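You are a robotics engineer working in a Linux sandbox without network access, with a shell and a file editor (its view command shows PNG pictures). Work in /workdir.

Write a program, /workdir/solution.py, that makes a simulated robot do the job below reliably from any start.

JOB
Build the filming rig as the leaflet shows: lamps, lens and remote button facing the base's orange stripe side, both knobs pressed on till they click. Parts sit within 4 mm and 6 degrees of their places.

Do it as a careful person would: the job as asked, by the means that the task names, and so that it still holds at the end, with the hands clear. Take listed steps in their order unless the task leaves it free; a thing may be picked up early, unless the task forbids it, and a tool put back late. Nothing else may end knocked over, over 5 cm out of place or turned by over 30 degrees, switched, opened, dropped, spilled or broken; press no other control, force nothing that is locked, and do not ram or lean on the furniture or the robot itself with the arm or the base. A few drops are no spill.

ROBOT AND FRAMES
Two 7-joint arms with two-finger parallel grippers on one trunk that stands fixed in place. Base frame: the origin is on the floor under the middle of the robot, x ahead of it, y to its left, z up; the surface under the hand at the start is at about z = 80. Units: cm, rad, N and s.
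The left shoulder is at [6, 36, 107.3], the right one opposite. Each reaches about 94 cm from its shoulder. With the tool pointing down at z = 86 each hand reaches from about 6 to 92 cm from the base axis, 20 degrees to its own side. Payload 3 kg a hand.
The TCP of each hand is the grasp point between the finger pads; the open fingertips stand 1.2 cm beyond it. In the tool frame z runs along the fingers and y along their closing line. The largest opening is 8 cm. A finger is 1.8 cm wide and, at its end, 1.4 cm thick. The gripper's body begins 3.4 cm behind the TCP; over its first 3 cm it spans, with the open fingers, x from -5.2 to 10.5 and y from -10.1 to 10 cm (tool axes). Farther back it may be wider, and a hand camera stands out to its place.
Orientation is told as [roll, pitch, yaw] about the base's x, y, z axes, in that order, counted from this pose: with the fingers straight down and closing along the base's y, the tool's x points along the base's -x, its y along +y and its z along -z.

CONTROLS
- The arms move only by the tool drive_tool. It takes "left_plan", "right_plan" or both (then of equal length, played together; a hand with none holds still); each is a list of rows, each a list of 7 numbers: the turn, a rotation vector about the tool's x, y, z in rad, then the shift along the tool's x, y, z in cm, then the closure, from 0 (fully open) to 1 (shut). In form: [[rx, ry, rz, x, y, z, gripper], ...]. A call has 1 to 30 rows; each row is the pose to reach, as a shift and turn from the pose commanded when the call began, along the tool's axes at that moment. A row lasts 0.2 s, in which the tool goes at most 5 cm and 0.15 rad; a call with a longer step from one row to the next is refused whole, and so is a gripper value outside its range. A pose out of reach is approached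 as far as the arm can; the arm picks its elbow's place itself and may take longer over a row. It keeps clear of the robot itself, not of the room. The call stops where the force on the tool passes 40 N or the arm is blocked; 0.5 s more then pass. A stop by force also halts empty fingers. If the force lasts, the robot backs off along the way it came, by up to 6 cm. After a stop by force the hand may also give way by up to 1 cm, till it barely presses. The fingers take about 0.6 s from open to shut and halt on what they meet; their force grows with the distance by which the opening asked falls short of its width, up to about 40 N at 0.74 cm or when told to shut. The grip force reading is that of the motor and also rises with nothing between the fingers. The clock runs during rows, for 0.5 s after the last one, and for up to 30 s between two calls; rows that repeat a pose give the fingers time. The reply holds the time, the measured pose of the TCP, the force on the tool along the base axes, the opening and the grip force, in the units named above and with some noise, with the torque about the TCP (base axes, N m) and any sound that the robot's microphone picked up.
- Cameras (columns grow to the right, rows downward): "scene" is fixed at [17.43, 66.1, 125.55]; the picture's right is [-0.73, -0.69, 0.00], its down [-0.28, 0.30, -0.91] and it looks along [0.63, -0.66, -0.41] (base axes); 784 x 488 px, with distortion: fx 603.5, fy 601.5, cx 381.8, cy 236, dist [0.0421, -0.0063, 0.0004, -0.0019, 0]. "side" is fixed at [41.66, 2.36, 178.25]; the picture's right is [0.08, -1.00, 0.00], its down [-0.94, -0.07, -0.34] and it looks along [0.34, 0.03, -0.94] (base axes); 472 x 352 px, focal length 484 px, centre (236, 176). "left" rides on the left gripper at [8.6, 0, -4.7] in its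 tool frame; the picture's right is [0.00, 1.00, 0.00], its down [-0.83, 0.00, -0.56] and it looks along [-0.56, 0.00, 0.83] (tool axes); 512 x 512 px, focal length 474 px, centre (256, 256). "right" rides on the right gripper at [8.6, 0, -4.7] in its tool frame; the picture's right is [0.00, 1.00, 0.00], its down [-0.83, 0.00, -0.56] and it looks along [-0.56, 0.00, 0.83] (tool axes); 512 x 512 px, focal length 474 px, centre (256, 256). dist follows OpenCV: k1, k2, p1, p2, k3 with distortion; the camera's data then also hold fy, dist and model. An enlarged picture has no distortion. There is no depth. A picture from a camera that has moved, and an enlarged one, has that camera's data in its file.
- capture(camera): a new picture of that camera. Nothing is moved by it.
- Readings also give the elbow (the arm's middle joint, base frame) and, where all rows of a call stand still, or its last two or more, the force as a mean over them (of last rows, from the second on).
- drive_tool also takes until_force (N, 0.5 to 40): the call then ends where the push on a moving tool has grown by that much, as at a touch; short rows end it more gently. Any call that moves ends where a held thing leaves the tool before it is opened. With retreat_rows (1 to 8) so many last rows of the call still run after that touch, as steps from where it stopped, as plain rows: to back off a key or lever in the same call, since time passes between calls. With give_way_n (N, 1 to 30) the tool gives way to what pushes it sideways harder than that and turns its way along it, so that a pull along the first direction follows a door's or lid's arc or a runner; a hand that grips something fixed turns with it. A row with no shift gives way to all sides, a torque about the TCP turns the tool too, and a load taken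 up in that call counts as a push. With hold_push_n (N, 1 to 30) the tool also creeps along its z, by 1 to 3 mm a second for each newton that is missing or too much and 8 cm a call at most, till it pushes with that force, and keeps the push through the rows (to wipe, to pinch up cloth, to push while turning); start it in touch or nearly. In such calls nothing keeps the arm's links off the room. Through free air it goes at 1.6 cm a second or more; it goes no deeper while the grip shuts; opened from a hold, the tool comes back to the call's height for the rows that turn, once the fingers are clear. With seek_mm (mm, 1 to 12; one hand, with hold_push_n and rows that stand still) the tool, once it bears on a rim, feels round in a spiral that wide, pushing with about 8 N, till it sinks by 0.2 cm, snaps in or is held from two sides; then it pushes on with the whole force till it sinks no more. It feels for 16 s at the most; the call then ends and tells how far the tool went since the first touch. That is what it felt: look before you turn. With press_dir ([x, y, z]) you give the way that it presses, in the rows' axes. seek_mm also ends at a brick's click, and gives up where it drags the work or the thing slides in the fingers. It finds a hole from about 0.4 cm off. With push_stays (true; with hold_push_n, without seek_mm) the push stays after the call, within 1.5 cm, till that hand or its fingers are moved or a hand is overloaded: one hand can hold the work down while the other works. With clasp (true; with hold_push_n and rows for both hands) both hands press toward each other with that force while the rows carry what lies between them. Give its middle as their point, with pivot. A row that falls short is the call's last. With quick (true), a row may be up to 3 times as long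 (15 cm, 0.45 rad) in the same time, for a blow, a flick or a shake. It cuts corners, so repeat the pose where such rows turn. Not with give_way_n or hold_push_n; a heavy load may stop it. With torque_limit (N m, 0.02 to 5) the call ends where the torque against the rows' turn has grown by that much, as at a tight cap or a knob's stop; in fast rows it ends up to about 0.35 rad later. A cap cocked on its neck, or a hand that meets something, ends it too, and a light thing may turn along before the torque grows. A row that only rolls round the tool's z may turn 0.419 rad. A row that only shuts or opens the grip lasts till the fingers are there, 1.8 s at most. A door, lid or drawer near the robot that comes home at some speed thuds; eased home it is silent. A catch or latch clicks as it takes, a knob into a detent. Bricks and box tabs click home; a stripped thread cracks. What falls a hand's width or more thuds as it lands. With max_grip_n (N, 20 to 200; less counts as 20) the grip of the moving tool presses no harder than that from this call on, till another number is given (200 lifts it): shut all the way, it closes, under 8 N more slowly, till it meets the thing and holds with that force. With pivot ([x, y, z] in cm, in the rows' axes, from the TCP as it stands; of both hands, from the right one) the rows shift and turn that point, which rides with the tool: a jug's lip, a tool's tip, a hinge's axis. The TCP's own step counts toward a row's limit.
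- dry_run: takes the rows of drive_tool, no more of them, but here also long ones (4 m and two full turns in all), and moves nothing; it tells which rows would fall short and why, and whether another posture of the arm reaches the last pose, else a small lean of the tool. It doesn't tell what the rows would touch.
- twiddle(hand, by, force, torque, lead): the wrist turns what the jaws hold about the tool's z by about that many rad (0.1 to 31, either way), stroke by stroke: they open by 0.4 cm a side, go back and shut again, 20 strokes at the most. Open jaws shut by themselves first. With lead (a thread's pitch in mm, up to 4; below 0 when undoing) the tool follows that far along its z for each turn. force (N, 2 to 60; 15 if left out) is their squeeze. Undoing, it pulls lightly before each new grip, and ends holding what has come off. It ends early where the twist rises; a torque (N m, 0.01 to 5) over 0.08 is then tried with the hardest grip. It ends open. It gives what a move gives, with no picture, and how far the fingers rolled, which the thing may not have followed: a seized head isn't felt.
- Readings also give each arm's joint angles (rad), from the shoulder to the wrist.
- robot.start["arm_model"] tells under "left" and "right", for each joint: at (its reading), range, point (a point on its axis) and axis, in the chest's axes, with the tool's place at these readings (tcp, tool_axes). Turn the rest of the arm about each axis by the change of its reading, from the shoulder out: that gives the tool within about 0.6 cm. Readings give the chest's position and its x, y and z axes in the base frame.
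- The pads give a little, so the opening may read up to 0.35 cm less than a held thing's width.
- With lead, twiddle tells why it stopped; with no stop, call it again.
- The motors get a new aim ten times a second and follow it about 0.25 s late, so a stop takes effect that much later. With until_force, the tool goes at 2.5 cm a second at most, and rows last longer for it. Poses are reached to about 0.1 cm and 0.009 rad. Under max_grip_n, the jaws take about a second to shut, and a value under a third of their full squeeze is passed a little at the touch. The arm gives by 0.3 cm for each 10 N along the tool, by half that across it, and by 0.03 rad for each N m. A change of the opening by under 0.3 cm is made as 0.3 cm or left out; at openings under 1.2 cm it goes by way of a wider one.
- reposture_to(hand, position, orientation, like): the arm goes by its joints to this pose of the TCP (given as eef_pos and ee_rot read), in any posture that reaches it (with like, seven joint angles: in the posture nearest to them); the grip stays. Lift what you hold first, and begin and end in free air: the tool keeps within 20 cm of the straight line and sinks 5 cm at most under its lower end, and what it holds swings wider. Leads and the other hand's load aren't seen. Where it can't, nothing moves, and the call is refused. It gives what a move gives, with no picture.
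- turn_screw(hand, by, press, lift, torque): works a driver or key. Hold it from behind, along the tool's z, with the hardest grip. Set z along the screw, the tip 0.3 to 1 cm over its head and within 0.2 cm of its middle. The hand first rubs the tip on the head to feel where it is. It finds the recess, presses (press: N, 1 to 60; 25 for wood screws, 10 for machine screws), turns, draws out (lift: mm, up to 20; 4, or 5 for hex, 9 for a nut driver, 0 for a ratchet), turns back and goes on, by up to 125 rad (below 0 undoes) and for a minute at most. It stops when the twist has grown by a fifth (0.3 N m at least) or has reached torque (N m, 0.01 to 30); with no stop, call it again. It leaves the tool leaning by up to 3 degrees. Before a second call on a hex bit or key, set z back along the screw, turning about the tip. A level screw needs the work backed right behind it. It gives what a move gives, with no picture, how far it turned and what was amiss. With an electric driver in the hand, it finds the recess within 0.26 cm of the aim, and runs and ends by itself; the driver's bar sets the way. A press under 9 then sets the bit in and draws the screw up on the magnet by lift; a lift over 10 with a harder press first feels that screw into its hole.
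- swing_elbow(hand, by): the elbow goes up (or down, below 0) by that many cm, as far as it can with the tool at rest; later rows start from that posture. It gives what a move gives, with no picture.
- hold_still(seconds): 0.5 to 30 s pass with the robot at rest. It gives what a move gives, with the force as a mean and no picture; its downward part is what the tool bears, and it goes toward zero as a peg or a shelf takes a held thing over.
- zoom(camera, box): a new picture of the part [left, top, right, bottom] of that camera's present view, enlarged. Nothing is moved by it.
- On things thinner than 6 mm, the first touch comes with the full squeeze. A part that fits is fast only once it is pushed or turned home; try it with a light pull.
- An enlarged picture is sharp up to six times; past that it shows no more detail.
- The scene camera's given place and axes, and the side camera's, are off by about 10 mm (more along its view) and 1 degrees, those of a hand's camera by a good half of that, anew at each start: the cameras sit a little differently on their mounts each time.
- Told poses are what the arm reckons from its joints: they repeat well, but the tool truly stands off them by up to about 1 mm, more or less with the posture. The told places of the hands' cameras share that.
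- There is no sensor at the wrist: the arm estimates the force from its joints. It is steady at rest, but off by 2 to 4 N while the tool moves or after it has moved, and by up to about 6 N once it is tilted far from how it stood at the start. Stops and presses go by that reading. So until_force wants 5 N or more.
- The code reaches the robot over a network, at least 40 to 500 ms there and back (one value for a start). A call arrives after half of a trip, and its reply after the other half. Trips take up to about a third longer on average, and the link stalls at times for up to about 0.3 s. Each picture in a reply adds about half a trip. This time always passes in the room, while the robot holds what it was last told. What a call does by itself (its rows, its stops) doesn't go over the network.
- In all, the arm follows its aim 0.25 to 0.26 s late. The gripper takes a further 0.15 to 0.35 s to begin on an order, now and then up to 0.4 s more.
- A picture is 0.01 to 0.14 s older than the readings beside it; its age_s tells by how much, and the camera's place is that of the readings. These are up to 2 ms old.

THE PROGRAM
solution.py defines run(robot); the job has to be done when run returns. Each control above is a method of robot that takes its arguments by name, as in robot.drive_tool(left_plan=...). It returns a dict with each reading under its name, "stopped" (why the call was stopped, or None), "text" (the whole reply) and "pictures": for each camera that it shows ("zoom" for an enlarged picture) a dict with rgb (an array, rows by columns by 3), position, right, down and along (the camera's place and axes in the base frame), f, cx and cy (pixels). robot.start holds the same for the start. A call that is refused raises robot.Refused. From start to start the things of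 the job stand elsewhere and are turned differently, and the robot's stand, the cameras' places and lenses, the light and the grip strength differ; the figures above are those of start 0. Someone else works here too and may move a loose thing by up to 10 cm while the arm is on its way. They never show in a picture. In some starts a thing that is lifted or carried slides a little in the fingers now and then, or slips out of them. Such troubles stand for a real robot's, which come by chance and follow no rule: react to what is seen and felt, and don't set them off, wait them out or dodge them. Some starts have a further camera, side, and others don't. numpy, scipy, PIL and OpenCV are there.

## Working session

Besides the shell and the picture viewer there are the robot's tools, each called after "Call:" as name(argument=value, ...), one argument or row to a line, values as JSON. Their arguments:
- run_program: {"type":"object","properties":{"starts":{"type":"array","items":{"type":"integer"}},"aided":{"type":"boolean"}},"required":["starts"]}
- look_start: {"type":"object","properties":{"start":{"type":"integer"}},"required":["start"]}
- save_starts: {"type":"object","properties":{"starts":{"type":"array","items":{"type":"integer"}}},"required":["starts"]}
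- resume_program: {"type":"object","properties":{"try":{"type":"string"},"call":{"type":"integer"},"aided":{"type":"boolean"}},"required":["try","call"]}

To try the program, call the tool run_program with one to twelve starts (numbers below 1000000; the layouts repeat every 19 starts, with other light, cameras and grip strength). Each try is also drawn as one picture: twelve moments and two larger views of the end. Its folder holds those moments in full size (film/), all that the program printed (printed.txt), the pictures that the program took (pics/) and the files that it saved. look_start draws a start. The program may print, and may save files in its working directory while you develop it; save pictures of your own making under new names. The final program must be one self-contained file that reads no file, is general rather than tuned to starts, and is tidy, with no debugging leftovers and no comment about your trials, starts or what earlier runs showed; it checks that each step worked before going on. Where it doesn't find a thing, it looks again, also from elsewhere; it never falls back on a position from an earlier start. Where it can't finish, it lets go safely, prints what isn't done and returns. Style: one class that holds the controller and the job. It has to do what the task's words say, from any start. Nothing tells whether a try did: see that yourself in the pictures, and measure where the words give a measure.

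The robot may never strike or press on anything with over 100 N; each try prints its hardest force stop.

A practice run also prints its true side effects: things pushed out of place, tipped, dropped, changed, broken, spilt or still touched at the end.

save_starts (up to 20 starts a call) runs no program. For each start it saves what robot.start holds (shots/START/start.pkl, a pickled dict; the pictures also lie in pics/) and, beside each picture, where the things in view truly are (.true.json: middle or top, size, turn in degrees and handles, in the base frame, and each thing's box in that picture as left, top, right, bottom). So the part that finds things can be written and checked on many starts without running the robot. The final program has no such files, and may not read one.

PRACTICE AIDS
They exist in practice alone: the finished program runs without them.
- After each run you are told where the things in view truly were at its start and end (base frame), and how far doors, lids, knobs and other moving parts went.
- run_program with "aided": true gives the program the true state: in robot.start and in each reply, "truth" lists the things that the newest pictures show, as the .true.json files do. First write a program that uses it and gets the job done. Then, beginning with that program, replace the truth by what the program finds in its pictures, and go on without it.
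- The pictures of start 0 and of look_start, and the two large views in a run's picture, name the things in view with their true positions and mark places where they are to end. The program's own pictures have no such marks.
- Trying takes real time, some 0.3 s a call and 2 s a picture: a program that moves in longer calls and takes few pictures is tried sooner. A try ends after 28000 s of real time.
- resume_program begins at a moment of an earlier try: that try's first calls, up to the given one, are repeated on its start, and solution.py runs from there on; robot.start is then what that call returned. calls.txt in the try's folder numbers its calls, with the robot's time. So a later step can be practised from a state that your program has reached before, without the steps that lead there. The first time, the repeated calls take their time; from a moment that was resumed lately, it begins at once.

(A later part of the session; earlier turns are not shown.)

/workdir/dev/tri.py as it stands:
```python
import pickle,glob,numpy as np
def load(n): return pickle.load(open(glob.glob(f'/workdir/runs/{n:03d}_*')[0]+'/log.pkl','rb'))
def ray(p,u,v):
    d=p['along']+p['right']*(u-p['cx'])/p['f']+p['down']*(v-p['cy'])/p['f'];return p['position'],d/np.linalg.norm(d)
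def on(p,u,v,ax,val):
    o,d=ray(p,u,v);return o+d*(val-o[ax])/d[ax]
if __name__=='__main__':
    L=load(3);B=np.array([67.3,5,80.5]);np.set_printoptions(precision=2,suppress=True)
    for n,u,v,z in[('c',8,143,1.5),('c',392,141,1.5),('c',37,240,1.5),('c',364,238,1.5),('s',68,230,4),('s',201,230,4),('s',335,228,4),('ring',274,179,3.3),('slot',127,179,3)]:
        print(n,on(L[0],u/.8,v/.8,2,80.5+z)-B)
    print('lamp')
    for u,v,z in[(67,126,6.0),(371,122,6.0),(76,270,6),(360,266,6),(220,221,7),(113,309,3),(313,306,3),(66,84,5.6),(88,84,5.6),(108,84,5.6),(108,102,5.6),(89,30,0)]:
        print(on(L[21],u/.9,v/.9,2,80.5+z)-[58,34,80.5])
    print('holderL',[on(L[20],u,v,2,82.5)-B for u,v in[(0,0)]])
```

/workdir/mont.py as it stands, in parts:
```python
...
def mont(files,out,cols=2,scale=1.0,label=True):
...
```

View /workdir/v/a.png

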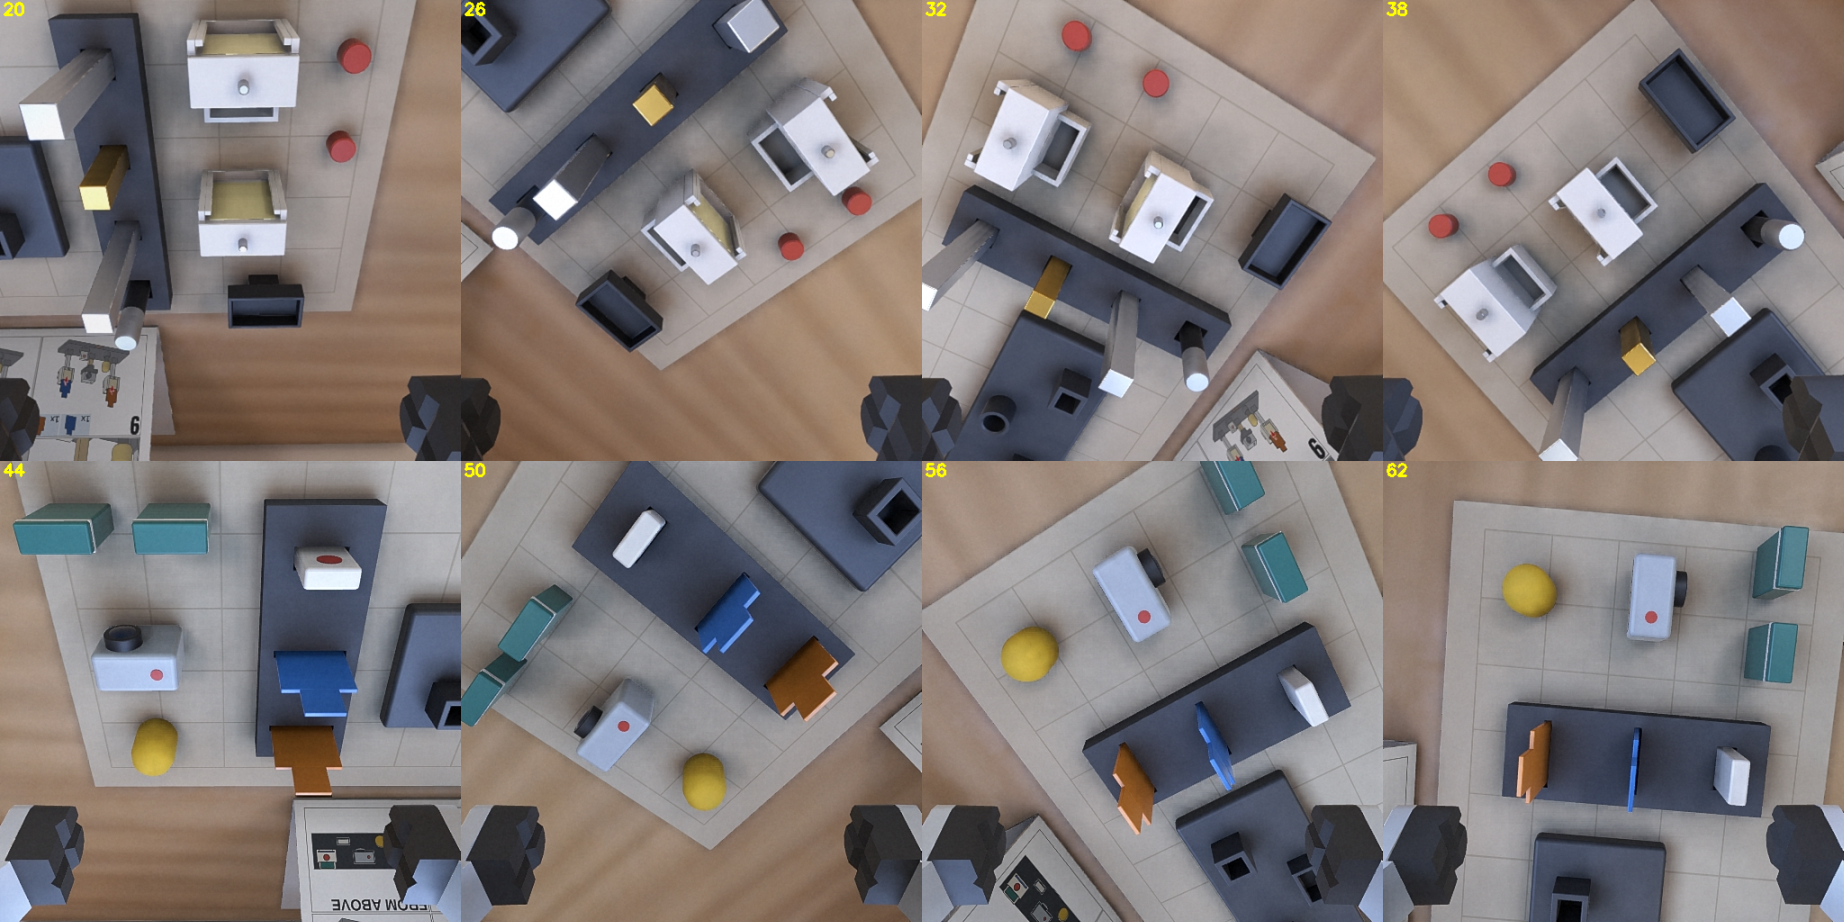

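```bash
cd /workdir/dev; cat > core.py <<'E'
from types import SimpleNamespace as NS
import itertools
import cv2
import numpy as np
from scipy.spatial.transform import Rotation

X, Y, Z = np.eye(3)


def pose(rot=None, pos=(0, 0, 0)):
    out = np.eye(4)
    out[:3, 3] = pos
    if rot is not None:
        out[:3, :3] = rot
    return out


def inverse(m):
    out = np.array(m)
    out[..., :3, :3] = np.swapaxes(m[..., :3, :3], -1, -2)
    out[..., :3, 3] = -np.einsum('...ji,...j->...i', m[..., :3, :3], m[..., :3, 3])
    return out


def turn(vector):
    return cv2.Rodrigues(np.asarray(vector, float))[0]


def twist(x):
    return pose(turn(x[3:6]), x[:3])


def apply(m, points):
    return points @ m[:3, :3].T + m[:3, 3]


def unit(v):
    return v / (np.linalg.norm(v, axis=-1, keepdims=True) + 1e-12)


def dot(a, b):
    return (a * b).sum(-1)


def spread(a, b, step):
    n = int(np.linalg.norm(np.subtract(b, a)) / step + 0.63) or 1
    return a + np.outer((np.arange(n) + 0.5) / n, np.subtract(b, a))


def line(a, b, normal, other=None, bevel=0.0, step=0.3):
    """Edge samples: point, tangent, the normals of the two faces, bevel radius."""
    rest = np.r_[unit(np.subtract(b, a)), normal, normal if other is None else other, bevel]
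    return [np.r_[p, rest] for p in spread(a, b, step)]


def rectangle(lo, hi, normal):
    """The outline of a flat mark or of a hole's mouth."""
    lo, hi = np.array(lo, float), np.array(hi, float)
    side = np.eye(3)[np.argmax(hi - lo)] * (hi - lo)
    corners = [lo, lo + side, hi, hi - side, lo]
    return NS(edges=sum((line(a, b, normal) for a, b in zip(corners, corners[1:])), []))


def box(lo, hi, colour=None, bevel=0.0):
    centre, half = np.add(hi, lo) / 2, np.subtract(hi, lo) / 2
    inner, edges = half - bevel, []
    for k, s, t in itertools.product(range(3), (-1, 1), (-1, 1)):
        along, a, b = np.roll(np.eye(3), -k, 0) * [[1], [s], [t]]
        middle = centre + (a + b) * inner
        edges += line(middle - along * inner, middle + along * inner, a, b, bevel, max(0.3, half[k] / 14))
    return NS(edges=edges, solid=np.r_[centre, half])


def lathe(profile, colour=None, at=(0, 0, 0), axis=Z, smooth=False):
    """A solid of revolution; the (radius, height) profile runs from foot to top."""
    u = unit(np.cross(axis, Y))
    profile = np.array(profile, float)
    normals = unit(np.diff(profile, axis=0))[:, ::-1] * [1, -1]
    angles = np.arange(24) * np.pi / 12
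    spokes = np.outer(np.cos(angles), u) + np.outer(np.sin(angles), np.cross(axis, u))
    edges, flanks = [], []
    for (r, h), a, b in zip(profile[1:-1], normals, normals[1:]):
        edges += [np.r_[at + r * s + h * axis, np.cross(axis, s), a[0] * s + a[1] * axis,
                        b[0] * s + b[1] * axis, -1e-6 if smooth else 0] for s in spokes]
    for a, b, n in zip(profile, profile[1:], normals):
        if n[0] > 0.3:
            flanks += [np.r_[at + h * axis, axis, r, n, side] for r, h in spread(a, b, 0.3) for side in (-1, 1)]
    low, high = profile[:, 1].min(), profile[:, 1].max()
    half = np.abs(axis) * (high - low) / 2 + (1 - np.abs(axis)) * profile[:, 0].max()
    return NS(edges=edges, flanks=flanks, solid=np.r_[at + axis * (low + high) / 2, half])


def circle(radius, at, axis):
    return NS(edges=lathe([(radius + 1, 0), (radius, 0), (0, 0)], at=at, axis=axis).edges)


def shape(*pieces):
    edges, flanks, solids = [], [np.zeros(11)][:0], []
    for piece in pieces:
        if hasattr(piece, 'solid'):
            solids.append(piece.solid)
        edges += [np.r_[e, len(solids) - 1] for e in piece.edges]
        flanks += [np.r_[f, len(solids) - 1] for f in getattr(piece, 'flanks', ())]
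    return NS(edges=np.array(edges), flanks=np.reshape(flanks, (-1, 11)), solids=np.array(solids))


def contour(form, eye):
    """All edge samples as seen from eye: points, tangents, weights (0: turned away), solid's number."""
    e, f = form.edges, form.flanks
    point, a, b, bevel = e[:, :3], e[:, 6:9], e[:, 9:12], e[:, 12]
    fa, fb = dot(eye - point, a) - bevel, dot(eye - point, b) - bevel
    outline = fa * fb < 0
    normal = unit(np.where(outline[:, None], a * np.abs(fb)[:, None] + b * np.abs(fa)[:, None], a + b))
    crease = np.where(bevel < 0, 0, np.where(dot(a, b) > 0.99, 1, 0.5) / (1 + (bevel / 0.06) ** 2))
    weight = np.where(outline, 1, crease * (fa > 0))
    axis, radius, nr, nz = f[:, 3:6], f[:, 6], f[:, 7], f[:, 8]
    height = dot(eye - f[:, :3], axis)
    across = eye - f[:, :3] - height[:, None] * axis
    cos = (radius - nz * height / nr) / (np.linalg.norm(across, axis=1) + 1e-9)
    spoke = cos[:, None] * unit(across) + (f[:, 9] * np.sqrt(np.clip(1 - cos ** 2, 0, 1)))[:, None] * np.cross(axis, unit(across))
    return (np.r_[point + normal * bevel[:, None], f[:, :3] + spoke * radius[:, None]],
            np.r_[e[:, 3:6], axis * nr[:, None] - spoke * nz[:, None]],
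            np.r_[weight, np.abs(cos) < 0.95], np.r_[e[:, 13], f[:, 10]].astype(int))


def blocked(points, eye, solids):
    """For each point and each box (centre, half size): does the box hide the point from eye?"""
    ray = (eye - points)[:, None] + 1e-9
    middle = (solids[:, :3] - points[:, None]) / ray
    width = np.abs(solids[:, 3:] / ray)
    enter, leave = (middle - width).max(2), (middle + width).min(2)
    return (leave - np.maximum(enter, 0) > 0.002) & (enter < 1)


def own_contour(form, eye):
    points, tangents, weights, owner = contour(form, eye)
    keep = np.flatnonzero(weights > 0.02)
    hidden = blocked(points[keep], eye, form.solids) & (owner[keep, None] != np.arange(len(form.solids)))
    keep = keep[~hidden.any(1)]
    return points[keep], tangents[keep], weights[keep], keep


def project(picture, points):
    return points[..., :2] / np.maximum(points[..., 2:], 0.1) * picture.f + picture.centre


def prepare(p):
    rgb = p['rgb'].astype(np.float32)
    soft = cv2.GaussianBlur(rgb, (0, 0), 0.8)
    gx, gy = (cv2.Sobel(soft, cv2.CV_32F, *d, scale=1 / 8) for d in ((1, 0), (0, 1)))
    return NS(rgb=soft, gx=gx, gy=gy, f=p['f'], centre=np.array([p['cx'], p['cy']]) - 0.5,
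              told=pose(np.c_[p['right'], p['down'], p['along']], p['position']))


def sample(image, pixels):
    pixels = pixels.astype(np.float32)
    return cv2.remap(image, pixels[..., 0], pixels[..., 1], cv2.INTER_LINEAR)


def match(picture, points, tangents, reach):
    """Look across each projected edge sample for brightness steps within reach (cm)."""
    pixels = project(picture, points)
    along = unit(project(picture, points + 0.01 * tangents) - pixels)
    normal = along[:, ::-1] * [1, -1]
    scale = picture.f / np.maximum(points[:, 2], 0.1)
    n = int(np.clip(reach * np.median(scale), 3, 60)) + 1
    grid = pixels[:, None] + np.arange(-n, n + 1)[:, None] * normal[:, None]
    gx, gy = (sum(sample(g, grid + k * along[:, None]) for k in (-1.5, 0, 1.5)) / 3 for g in (picture.gx, picture.gy))
    nx, ny = normal.T[:, :, None, None].astype(np.float32)
    step, aslant = np.linalg.norm(gx * nx + gy * ny, axis=2), np.linalg.norm(gx * ny - gy * nx, axis=2)
    left, middle, right = step[:, :-2], step[:, 1:-1], step[:, 2:]
    peak = np.maximum(middle - 2 * aslant[:, 1:-1] - 0.7, 0) * (middle > left) * (middle >= right)
    offset = np.arange(1 - n, n) + 0.5 * (left - right) / np.minimum(left - 2 * middle + right, -1e-6)
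    best = np.argsort(-peak, 1)[:, :5]
    peak, offset = np.take_along_axis(peak, best, 1), np.take_along_axis(offset, best, 1)
    return NS(pixels=pixels, normal=normal, scale=scale, offset=np.where(peak > 0, offset, 0), strength=peak / (peak + 4))


def in_frame(picture, points, border=4):
    pixels = project(picture, points)
    size = np.array(picture.rgb.shape[1::-1])
    return (points[..., 2] > 2) & (pixels > border).all(-1) & (pixels < size - border).all(-1)
E
cat > models.py <<'E'
from core import *
def cb(hx,hy,z0,z1,b=0.,x=0,y=0): return box((x-hx,y-hy,z0),(x+hx,y+hy,z1),None,b)
def rc(hx,hy,z,n=Z,x=0,y=0): return rectangle((x-hx,y-hy,z),(x+hx,y+hy,z),n)
D={}
D['base']=(dict(hx=5,hy=15,h=1.5,b=.3,sx=1.8,sy=11,so=1.3,si=.9,sh=4,sb=.08,mx=-2.5,my=5.6,mo=1.25,mi=.93,mh=3.3,rx=-2.5,ry=-5.6,rox=1,roy=1.95,rix=.7,riy=1.6,rh=3,oy=2,oz0=.4,oz1=1.1),
 lambda d:shape(cb(d.hx,d.hy,0,d.h,d.b),rectangle((-d.hx-.02,-d.oy,d.oz0),(-d.hx-.02,d.oy,d.oz1),-X),
  *[p for y in(-d.sy,0,d.sy) for p in(cb(d.so,d.so,d.h-.1,d.sh,d.sb,d.sx,y),rc(d.si,d.si,d.sh,Z,d.sx,y))],
  lathe([(0,d.h),(d.mo,d.h),(d.mo,d.mh),(d.mi,d.mh),(0,d.mh)],at=(d.mx,d.my,0)),
  cb(d.rox,d.roy,d.h-.1,d.rh,d.sb,d.rx,d.ry),rc(d.rix,d.riy,d.rh,Z,d.rx,d.ry)))
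D['lamp']=(dict(hx=1.3,hy=2.8,h=6,b=.08,px=3.4,py=2.3,ph=3,pix0=1.35,pix=3.1,piy=2.0,pr=.25,pinh=7,pinx=0,fx=2.1,fy=2.45,fh=5.6,lx=1.8,ly=2.1,ho=.88,hox=0,sill=.4),
 lambda d:shape(cb(d.hx,d.hy,0,d.h,d.b),rc(d.ho,d.ho,0,-Z,d.hox),box((d.hx-.1,-d.py,0),(d.px,d.py,d.ph),None,.05),rectangle((d.pix0,-d.piy,d.ph),(d.pix,d.piy,d.ph),Z),
  lathe([(0,d.h),(d.pr,d.h),(d.pr,d.pinh),(0,d.pinh)],at=(d.pinx,0,0)),
  box((-d.fx,d.fy,0),(-d.hx,d.hy,d.fh),None,.04),box((-d.fx,-d.hy,0),(-d.hx,-d.fy,d.fh),None,.04),
  box((-d.fx,d.ly,0),(-d.lx,d.fy,d.fh),None,.04),box((-d.fx,-d.fy,0),(-d.lx,-d.ly,d.fh),None,.04),box((-d.fx,-d.ly,0),(-d.hx,d.ly,d.sill),None,.04)))
D['cradle']=(dict(hx=1.8,hy=3.1,z0=1.8,h=3.5,b=.08,ix=1.5,iy=2.8,fo=1.25,fi=.88,floor=2.2),
 lambda d:shape(cb(d.hx,d.hy,d.z0,d.h,d.b),rc(d.ix,d.iy,d.h),cb(d.fo,d.fo,0,d.z0+.1,d.b),rc(d.fi,d.fi,0,-Z)))
D['camera']=(dict(hx=1.35,hy=2.7,h=4.5,b=.3,lr=1.15,lx=2.2,ly=-.7,lz=2.9,by=1.5,bx=0,br=.4),
 lambda d:shape(cb(d.hx,d.hy,0,d.h,d.b),circle(d.br,(d.bx,d.by,d.h+.06),Z),lathe([(0,d.hx),(d.lr,d.hx),(d.lr,d.lx),(0,d.lx)],at=(0,d.ly,d.lz),axis=-X)))
D['remote']=(dict(hx=.6,hy=1.5,h=5.2,b=.2,bz=3.7,br=.75),
 lambda d:shape(cb(d.hx,d.hy,0,d.h,d.b),circle(d.br,(-d.hx-.03,0,d.bz),-X)))
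D['battery']=(dict(hx=.8,hy=1.9,h=5.2,b=.15,s0=4.3,s1=4.55),
 lambda d:shape(cb(d.hx,d.hy,0,d.h,d.b),cb(d.hx+.02,d.hy+.02,d.s0,d.s1,0)))
D['filter']=(dict(hx=.15,hy=2.35,h=5.4,ty=1,th=7.8),
 lambda d:shape(cb(d.hx,d.hy,0,d.h,.03),cb(d.hx,d.ty,d.h-.1,d.th,.03)))
D['long']=(dict(hx=.8,h=11),lambda d:shape(cb(d.hx,d.hx,0,d.h,.05)))
D['short']=(dict(hx=.8,h=7),lambda d:shape(cb(d.hx,d.hx,0,d.h,.05)))
D['mic']=(dict(r=.8,z=4.6,R=.9,z2=7.0,rt=.7,h=7.3),lambda d:shape(lathe([(0,0),(d.r,0),(d.r,d.z),(0,d.z)]),lathe([(0,d.z),(d.R,d.z),(d.R,d.z2),(d.rt,d.h),(0,d.h)])))
D['knob']=(dict(r=.875,z=1.38,rt=.76,h=1.5,hi=.37),lambda d:shape(lathe([(0,0),(d.hi,0),(d.r,0),(d.r,d.z),(d.rt,d.h),(0,d.h)])))
D['shield']=(dict(hi=1.,r0=1.45,r=1.7,z1=.35,z2=3.0,r3=1.35,z3=3.7,r4=.7,z4=4.1,h=4.2),lambda d:shape(lathe([(0,0),(d.r0,0),(d.r,d.z1),(d.r,d.z2),(d.r3,d.z3),(d.r4,d.z4),(0,d.h)],smooth=True),circle(d.hi,(0,0,0),-Z)))
D['rackL']=(dict(hx=12,hy=2,h=2),lambda d:shape(cb(d.hx,d.hy,0,d.h)))
D['rackR']=(dict(hx=9.5,hy=3.2,h=2),lambda d:shape(cb(d.hx,d.hy,0,d.h)))
D['mat']=(dict(hx=13.5,hy=39.5,h=.5),lambda d:shape(cb(d.hx,d.hy,-d.h,0)))
def make(k,**kw): return D[k][1](NS(**{**D[k][0],**kw}))
E
cat > ba.py <<'E'
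import sys,json
from models import *
from tri import load
np.set_printoptions(precision=3,suppress=True,linewidth=170)
def pics(n):
    out=[]
    for p in load(n):
        q=prepare(p);q.cam=p['cam'];q.tag=p['tag'];q.tool=p['tool'];q.raw=p['rgb'];q.width=p['width'];out.append(q)
    return out
def draw(p,items,z=1):
    im=cv2.resize(p.raw[...,::-1],None,fx=z,fy=z,interpolation=cv2.INTER_CUBIC).copy()
    for form,rel in items:
        P,Tn,W,k=own_contour(form,inverse(rel)[:3,3]);P=apply(rel,P);ok=in_frame(p,P)
        for u,w in zip(project(p,P[ok]),W[ok]): cv2.circle(im,tuple(((u+.5)*z*16-8).astype(int)),16,(0,255,0) if w>.6 else (255,0,255),-1,cv2.LINE_AA,4)
    return im
def solve(sights,x,sig,reaches,x0=None):
    """sights: (picture, form(x), rel(x), params, blockers(x))"""
    x=x.copy();x0=x.copy() if x0 is None else x0
    for reach in reaches:
        S=[]
        for p,form,rel,dep,blk in sights:
            R=rel(x);eye=inverse(R)[:3,3];F=form(x)
            P,Tn,W,k=own_contour(F,eye);Pc=apply(R,P);ok=in_frame(p,Pc)
            for sol,M in blk(x):
                Mi=inverse(M);ok&=~blocked(apply(Mi,Pc),Mi[:3,3],sol).any(1)
            if ok.sum()<5: continue
            k=k[ok];m=match(p,Pc[ok],Tn[ok]@R[:3,:3].T,reach*1.5)
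            J=np.zeros((len(k),len(x)))
            for j in dep:
                y=x.copy();y[j]+=1e-4;R2=rel(y);F2=form(y)
                P2=contour(F2,eye)[0][k] if F2 is not F else P[ok]
                J[:,j]=dot(project(p,apply(R2,P2))-m.pixels,m.normal)/1e-4/m.scale
            S.append((J,m.offset/m.scale[:,None],m.strength,W[ok],m.scale))
        J,O,St,W,sc=[np.concatenate(a) for a in zip(*S)]
        dx=np.zeros(len(x))
        for it in range(6):
            r=O-(J@dx)[:,None];c=np.maximum(reach*(1-.1*it),1.2/sc)[:,None];g=St/(1+(r/c*2)**2)**2;b=g.argmax(1);i=np.arange(len(b))
            w=g[i,b]*W/(.02**2+(.6/sc)**2)
            H=J.T@(J*w[:,None])+np.diag(1/sig**2)
            dx=np.linalg.solve(H,J.T@(w*O[i,b])-(x-x0)/sig**2)
        x+=dx
    print('n',len(b),'inl',(g[i,b]>.25).mean().round(2),'med',np.median(np.abs(r[i,b])).round(4))
    return x,np.sqrt(np.diag(np.linalg.inv(H)))
E
cat > fit1.py <<'E'
from ba import *
import pickle,functools
sys.path.insert(0,'..');from mont import mont
L=pics(3);B=np.array([67.3,5,80.5])
keys=list(D['base'][0]);v0=np.array([D['base'][0][k] for k in keys],float)
x=np.r_[np.zeros(6),np.zeros(30),v0];sig=np.r_[[1]*3,[.02]*3,([.04]*3+[.001]*3)*5,[.3]*len(keys)]
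@functools.lru_cache(200)
def F(v): return make('base',**dict(zip(keys,v)))
def rel(i): return lambda x:inverse(L[i].told@twist(x[:6]))@pose(None,B)@twist(x[6+6*(i//4):])
S=[(L[i],lambda x:F(tuple(x[36:])),rel(i),list(range(6))+list(range(6+6*(i//4),12+6*(i//4)))+list(range(36,len(x))),lambda x:[]) for i in range(20)]
x0=x.copy();s1=sig.copy();s1[36:]=1e-3
x,sd=solve([s for i,s in enumerate(S) if i%4==0],x,s1,[1,.8,.6,.4],x0)
x,sd=solve(S,x,sig,[.4,.3,.2,.15,.1,.07,.05],x0)
print(x[:6],x[6:36].reshape(5,6));print({k:(round(float(a),3),round(float(b),3)) for k,a,b in zip(keys,x[36:],sd[36:])})
mont([draw(L[i],[(F(tuple(x[36:])),rel(i)(x))]) for i in(1,2,3,5,6,15)],'../v/a.png',3)
E
time python3 fit1.py
```

```text
n 2847 inl 0.79 med 0.0309
n 6195 inl 0.64 med 0.011
[ 0.353  0.097  0.426 -0.011 -0.002  0.007] [[-0.033 -0.007 -0.     0.    -0.     0.   ]
 [ 0.006 -0.027  0.     0.    -0.001 -0.   ]
 [ 0.031 -0.018 -0.033  0.001 -0.001 -0.   ]
 [ 0.035 -0.032  0.006  0.001  0.001  0.   ]
 [-0.025 -0.013  0.001 -0.001  0.    -0.   ]]
{'hx': (5.006, 0.054), 'hy': (15.059, 0.163), 'h': (1.72, 0.026), 'b': (0.463, 0.023), 'sx': (1.807, 0.02), 'sy': (11.058, 0.12), 'so': (1.301, 0.014), 'si': (0.86, 0.01), 'sh': (4.052, 0.045), 'sb': (0.095, 0.01), 'mx': (-2.625, 0.029), 'my': (5.626, 0.061), 'mo': (1.358, 0.015), 'mi': (0.935, 0.01), 'mh': (3.547, 0.041), 'rx': (-2.606, 0.028), 'ry': (-5.619, 0.061), 'rox': (0.978, 0.011), 'roy': (1.896, 0.021), 'rix': (0.688, 0.008), 'riy': (1.583, 0.018), 'rh': (3.234, 0.037), 'oy': (2.018, 0.024), 'oz0': (0.504, 0.019), 'oz1': (1.171, 0.023)}
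real	0m13.875s
user	0m14.021s
sys	0m1.306s
```

View /workdir/v/a.png

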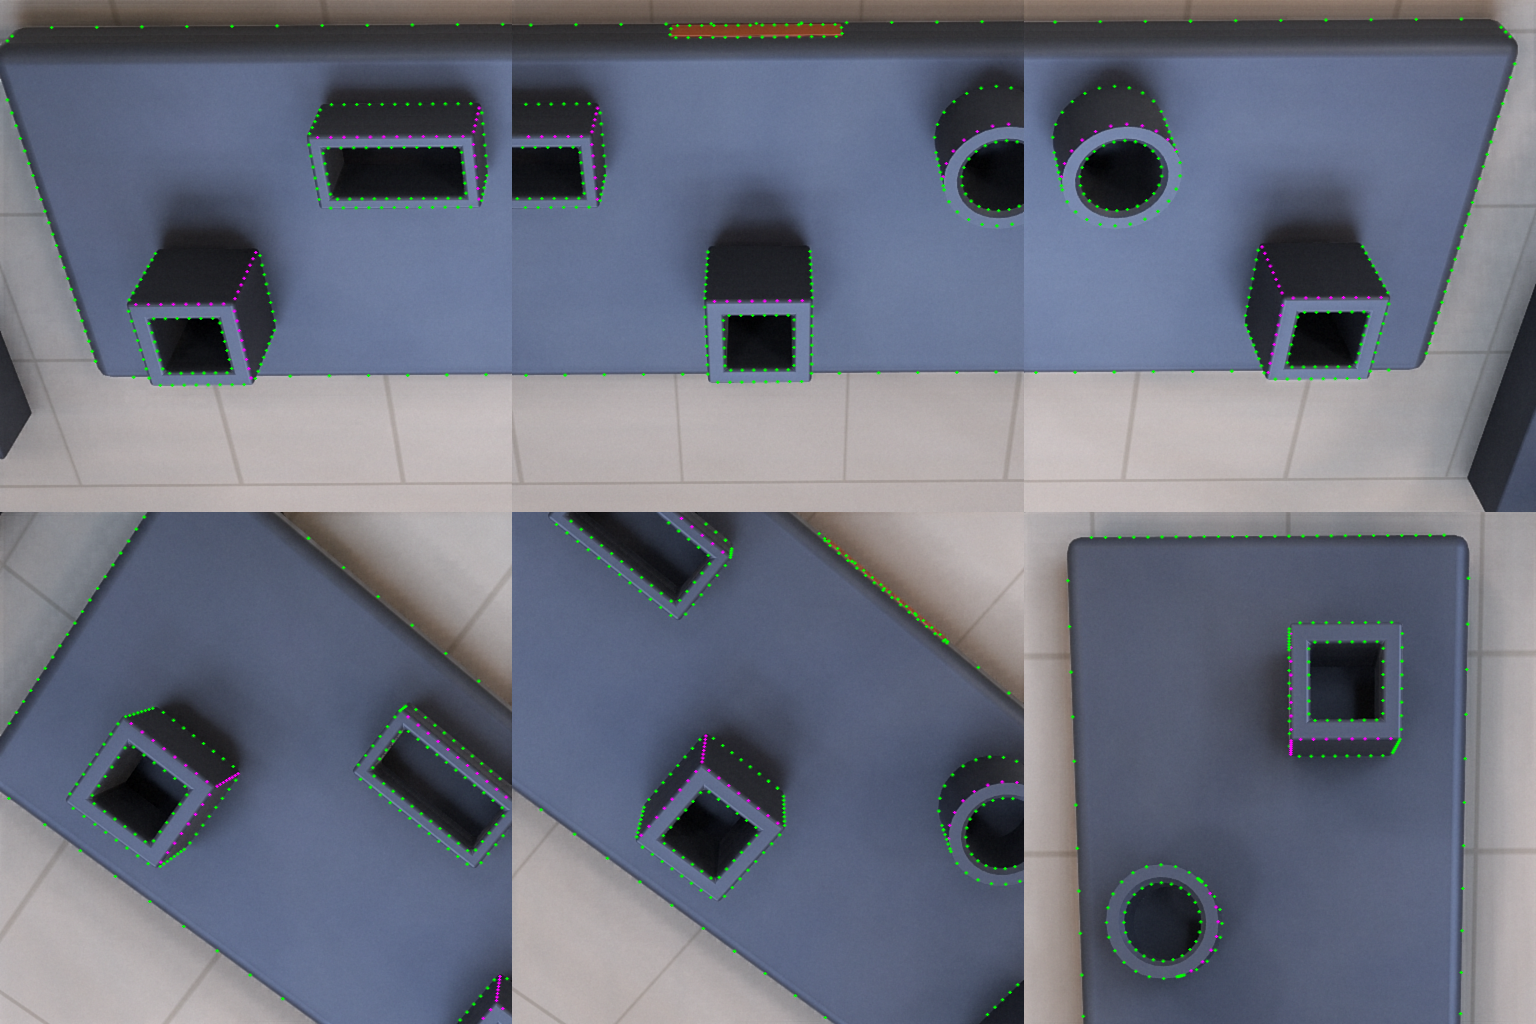

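```bash
cd /workdir/dev; cat > fit2.py <<'E'
from ba import *
import pickle,functools
sys.path.insert(0,'..');from mont import mont
L=pics(3);B=np.array([67.3,5,80.5])
D['base'][0].update(h=1.6,b=.4,si=.86,mx=-2.6,mo=1.35,mi=1.0,mh=3.5,rx=-2.6,rox=.98,roy=1.88,rix=.68,riy=1.58,rh=3.2,oz0=.5)
objs=[('base',[0,0,0],0),('lamp',[-10,29,0],0),('lamp',[0,29,0],0),('cradle',[9.5,31,0],0),('knob',[-10,36,0],0),('long',[-10,20.5,.4],0),('long',[2,20.5,.4],0),('short',[-4,20.5,.4],0),('mic',[8,20.5,.4],0),
('battery',[-10.5,-30,0],0),('battery',[-10.5,-36,0],0),('camera',[-2,-33,0],0),('shield',[6.5,-33,0],0),('remote',[-8.5,-21.5,.4],0),('filter',[-2.1,-21.5,.4],.07),('filter',[4.4,-21.5,.4],.07),('rackL',[-1,20.5,0],0),('rackR',[-2,-21.5,0],0),('mat',[-1.5,0,0],0)]
x=[];sig=[];names=[]
def add(n,v,s): i=len(x);x.extend(v);sig.extend(s);names.extend([n]*len(v));return list(range(i,len(x)))
he={'left':add('heL',[.35,.1,.43,-.011,-.002,.007],[1]*3+[.02]*3),'right':add('heR',[0]*6,[1]*3+[.02]*3)}
grp=[i//4 if i<20 else 5+(i-20)//6 for i in range(len(L))]
gi=[add('v',[0]*6,[.04]*3+[.001]*3) for g in range(max(grp)+1)]
di={k:add(k,list(D[k][0].values()),[.001 if (k=='base' and n in('hx','hy','sy','sh','sx')) or (k in('long','short') and n=='h') else 1. if k in('rackL','rackR','mat') and n!='h' else .2 for n in D[k][0]]) for k in D}
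oi=[add('o'+k,[0]*6,[.5,.5,.001,1e-4,1e-4,1e-4] if k in('rackL','rackR','mat') else [.2,.02,.01,1e-4,.03,1e-4] if k=='filter' else [.01,.01,.005,1e-4,1e-4,1e-4]) for k,_,_ in objs]
x=np.array(x,float);sig=np.array(sig)
@functools.lru_cache(900)
def F(k,v): return make(k,**dict(zip(D[k][0],v)))
def form(k): return lambda x:F(k,tuple(x[di[k]]))
def rel(i,j): return lambda x:inverse(L[i].told@twist(x[he[L[i].cam]]))@pose(None,B)@twist(x[gi[grp[i]]])@pose(turn([0,objs[j][2],0]),objs[j][1])@twist(x[oi[j]])
def blk(i,j): return lambda x:[(form(objs[m][0])(x).solids,rel(i,m)(x)) for m in range(len(objs)) if m!=j]+[(np.array([[0,s*5.2,-1,1.2,1.4,2.4] for s in(-1,1)]),inverse(L[i].told)@L[i].tool[L[i].cam])]
S=[((L[i],form(objs[j][0]),rel(i,j),he[L[i].cam]+gi[grp[i]]+di[objs[j][0]]+oi[j],blk(i,j)),i,j) for i in range(len(L)) for j in range(len(objs))]
x0=x.copy();s1=sig.copy()
for k in D:
    if k not in('rackL','rackR','mat'): s1[di[k]]=1e-3
x,sd=solve([s for s,i,j in S if i==grp.index(grp[i])],x,s1,[1.2,1,.8,.6,.4,.3],x0)
x,sd=solve([s for s,i,j in S],x,sig,[.3,.25,.2,.15,.1,.07,.05],x0)
print(x[he['left']],x[he['right']]);print(np.array([x[g] for g in gi]))
for k in D: print(k,{n:(round(float(a),3),round(float(b),2)) for n,a,b in zip(D[k][0],x[di[k]],sd[di[k]])})
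for o,i in zip(objs,oi): print(o,x[i])
mont([draw(L[i],[(form(objs[j][0])(x),rel(i,j)(x)) for j in range(len(objs))]) for i in(21,27,39,22,35,25,45,46,47,48,61,44)],'../v/a.png',4,.9)
pickle.dump({h:x[he[h]] for h in he},open('he3.pkl','wb'))
E
time python3 fit2.py
```

```text
n 13686 inl 0.74 med 0.0188Traceback (most recent call last):
  File "/workdir/dev/fit2.py", line 26, in <module>
    x,sd=solve([s for s,i,j in S],x,sig,[.3,.25,.2,.15,.1,.07,.05],x0)
         ~~~~~^^^^^^^^^^^^^^^^^^^^^^^^^^^^^^^^^^^^^^^^^^^^^^^^^^^^^^^^
  File "/workdir/dev/ba.py", line 31, in solve
    P2=contour(F2,eye)[0][k] if F2 is not F else P[ok]
       ~~~~~~~~~~~~~~~~~~^^^
IndexError: index 208 is out of bounds for axis 0 with size 208

real	1m21.675s
user	1m24.757s
sys	0m2.683s
```

View /workdir/v/a.png

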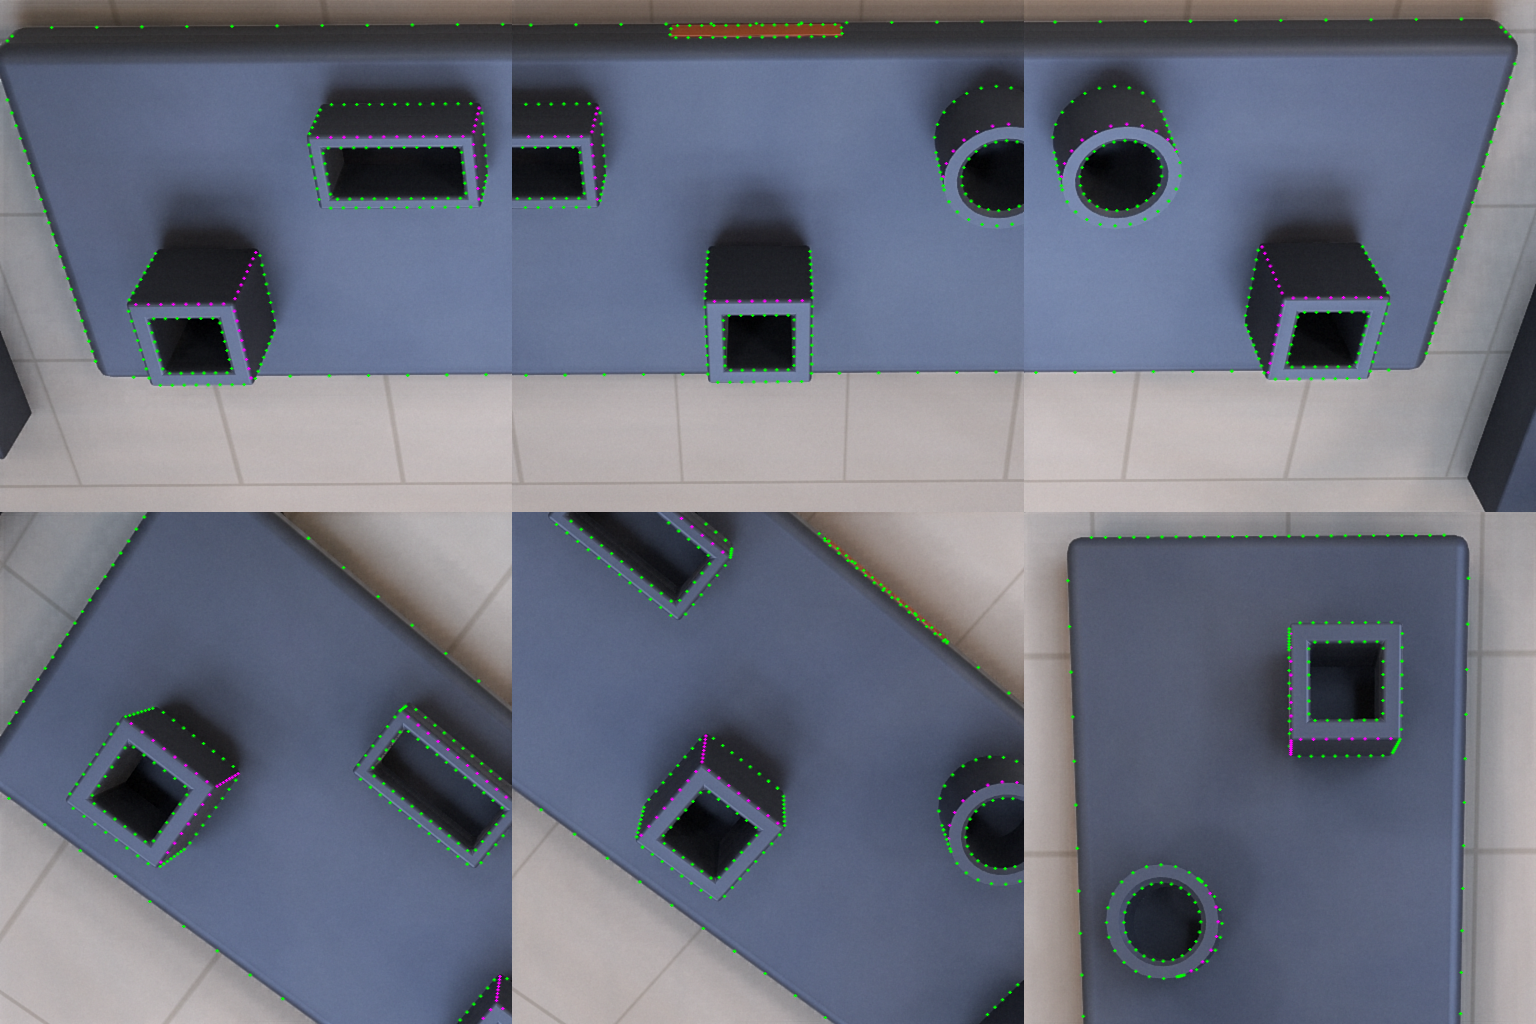

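```bash
cd /workdir/dev; python3 - <<'E'
s=open('ba.py').read()
s=s.replace("                P2=contour(F2,eye)[0][k]","                if len(F2.edges)!=len(F.edges) or len(F2.flanks)!=len(F.flanks): continue\n                P2=contour(F2,eye)[0][k]")
s=s.replace("            for sol,M in blk(x):","            if ok.sum()<5: continue\n            for sol,M in blk(x):")
open('ba.py','w').write(s)
E
export OMP_NUM_THREADS=1; time python3 fit2.py
```

```text
n 13686 inl 0.74 med 0.0188
n 25794 inl 0.66 med 0.0085
[ 0.324  0.135  0.64  -0.009 -0.002  0.007] [-0.001  0.373 -1.55   0.003 -0.001  0.001]
[[-0.028 -0.003  0.014  0.001  0.     0.   ]
 [-0.001 -0.02   0.005  0.001 -0.001 -0.   ]
 [ 0.014 -0.019 -0.033  0.001 -0.    -0.001]
 [ 0.023 -0.021  0.004  0.001  0.    -0.   ]
 [-0.025 -0.009  0.028  0.     0.    -0.   ]
 [-0.011 -0.041  0.002 -0.    -0.     0.   ]
 [-0.033 -0.059 -0.     0.    -0.001  0.   ]
 [ 0.028 -0.027 -0.033  0.     0.     0.   ]
 [ 0.018 -0.059 -0.027  0.001  0.001  0.   ]
 [ 0.091 -0.017  0.006 -0.     0.     0.001]
 [ 0.13  -0.052  0.025  0.    -0.     0.001]
 [ 0.008 -0.082  0.009  0.    -0.     0.001]
 [ 0.014 -0.146  0.031  0.    -0.     0.001]]
base {'hx': (5.0, 0.0), 'hy': (15.0, 0.0), 'h': (1.647, 0.01), 'b': (0.471, 0.01), 'sx': (1.8, 0.0), 'sy': (11.0, 0.0), 'so': (1.295, 0.0), 'si': (0.857, 0.0), 'sh': (4.0, 0.0), 'sb': (0.105, 0.01), 'mx': (-2.609, 0.0), 'my': (5.592, 0.0), 'mo': (1.348, 0.0), 'mi': (1.047, 0.0), 'mh': (3.618, 0.01), 'rx': (-2.589, 0.0), 'ry': (-5.599, 0.0), 'rox': (0.976, 0.0), 'roy': (1.896, 0.0), 'rix': (0.684, 0.0), 'riy': (1.578, 0.0), 'rh': (3.187, 0.01), 'oy': (2.004, 0.01), 'oz0': (0.501, 0.01), 'oz1': (1.166, 0.01)}
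lamp {'hx': (1.301, 0.0), 'hy': (2.797, 0.0), 'h': (6.21, 0.01), 'b': (0.095, 0.01), 'px': (3.353, 0.0), 'py': (2.3, 0.0), 'ph': (2.81, 0.01), 'pix0': (1.321, 0.01), 'pix': (3.03, 0.0), 'piy': (1.953, 0.0), 'pr': (0.296, 0.0), 'pinh': (6.913, 0.01), 'pinx': (0.097, 0.0), 'fx': (2.048, 0.0), 'fy': (2.4, 0.0), 'fh': (5.796, 0.01), 'lx': (1.726, 0.0), 'ly': (2.004, 0.0), 'ho': (0.88, 0.2), 'hox': (0.0, 0.2), 'sill': (0.413, 0.02)}
cradle {'hx': (1.8, 0.0), 'hy': (3.096, 0.0), 'z0': (1.881, 0.01), 'h': (3.483, 0.01), 'b': (0.073, 0.01), 'ix': (1.496, 0.0), 'iy': (2.809, 0.0), 'fo': (1.281, 0.01), 'fi': (0.88, 0.2), 'floor': (2.2, 0.2)}
camera {'hx': (1.381, 0.0), 'hy': (2.679, 0.01), 'h': (4.593, 0.01), 'b': (0.336, 0.02), 'lr': (1.179, 0.01), 'lx': (2.162, 0.01), 'ly': (-0.808, 0.01), 'lz': (3.004, 0.02), 'by': (1.39, 0.01), 'bx': (0.016, 0.0), 'br': (0.397, 0.0)}
remote {'hx': (0.603, 0.0), 'hy': (1.505, 0.01), 'h': (5.186, 0.01), 'b': (0.207, 0.02), 'bz': (3.776, 0.03), 'br': (0.754, 0.01)}
battery {'hx': (0.799, 0.0), 'hy': (1.895, 0.0), 'h': (5.202, 0.01), 'b': (0.157, 0.01), 's0': (4.388, 0.02), 's1': (4.787, 0.02)}
filter {'hx': (0.145, 0.0), 'hy': (2.337, 0.0), 'h': (5.588, 0.01), 'ty': (1.194, 0.0), 'th': (7.79, 0.01)}
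long {'hx': (0.789, 0.0), 'h': (11.0, 0.0)}
short {'hx': (0.777, 0.0), 'h': (7.0, 0.0)}
mic {'r': (0.902, 0.0), 'z': (4.5, 0.01), 'R': (0.9, 0.0), 'z2': (6.838, 0.03), 'rt': (0.753, 0.0), 'h': (7.31, 0.01)}
knob {'r': (0.897, 0.0), 'z': (1.407, 0.01), 'rt': (0.8, 0.0), 'h': (1.511, 0.02), 'hi': (0.37, 0.2)}
shield {'hi': (1.0, 0.2), 'r0': (1.49, 0.01), 'r': (1.695, 0.0), 'z1': (0.409, 0.02), 'z2': (2.817, 0.03), 'r3': (1.447, 0.01), 'z3': (3.609, 0.02), 'r4': (0.7, 0.2), 'z4': (4.1, 0.2), 'h': (4.2, 0.2)}
rackL {'hx': (11.482, 0.0), 'hy': (2.381, 0.0), 'h': (1.972, 0.01)}
rackR {'hx': (9.481, 0.0), 'hy': (3.388, 0.0), 'h': (1.972, 0.01)}
mat {'hx': (13.765, 0.01), 'hy': (39.433, 0.01), 'h': (-0.016, 0.04)}
('base', [0, 0, 0], 0) [ 0.009 -0.005 -0.013  0.    -0.     0.   ]
('lamp', [-10, 29, 0], 0) [ 0.001 -0.003 -0.001  0.     0.     0.   ]
('lamp', [0, 29, 0], 0) [-0.     0.001  0.003  0.     0.    -0.   ]
('cradle', [9.5, 31, 0], 0) [ 0.003 -0.002  0.001  0.    -0.    -0.   ]
('knob', [-10, 36, 0], 0) [-0.004  0.001  0.001  0.     0.     0.   ]
('long', [-10, 20.5, 0.4], 0) [-0.    -0.004 -0.001 -0.    -0.     0.   ]
('long', [2, 20.5, 0.4], 0) [-0.005  0.003 -0.002 -0.    -0.    -0.   ]
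('short', [-4, 20.5, 0.4], 0) [ 0.006  0.004 -0.002 -0.     0.     0.   ]
('mic', [8, 20.5, 0.4], 0) [-0.003  0.001 -0.     0.    -0.     0.   ]
('battery', [-10.5, -30, 0], 0) [ 0.006 -0.008 -0.001  0.     0.    -0.   ]
('battery', [-10.5, -36, 0], 0) [ 0.004 -0.007  0.     0.     0.    -0.   ]
('camera', [-2, -33, 0], 0) [-0.007 -0.002 -0.     0.    -0.    -0.   ]
('shield', [6.5, -33, 0], 0) [-0.001 -0.004 -0.     0.     0.    -0.   ]
('remote', [-8.5, -21.5, 0.4], 0) [ 0.005 -0.007  0.     0.     0.     0.   ]
('filter', [-2.1, -21.5, 0.4], 0.07) [ 0.103 -0.007 -0.002  0.    -0.005 -0.   ]
('filter', [4.4, -21.5, 0.4], 0.07) [ 0.111 -0.004  0.002  0.    -0.006 -0.   ]
('rackL', [-1, 20.5, 0], 0) [-0.003  0.002  0.    -0.    -0.     0.   ]
('rackR', [-2, -21.5, 0], 0) [-0.004 -0.007  0.    -0.    -0.    -0.   ]
('mat', [-1.5, 0, 0], 0) [ 0.677  0.01  -0.     0.     0.    -0.   ]
real	1m36.216s
user	1m32.741s
sys	0m3.434s
```

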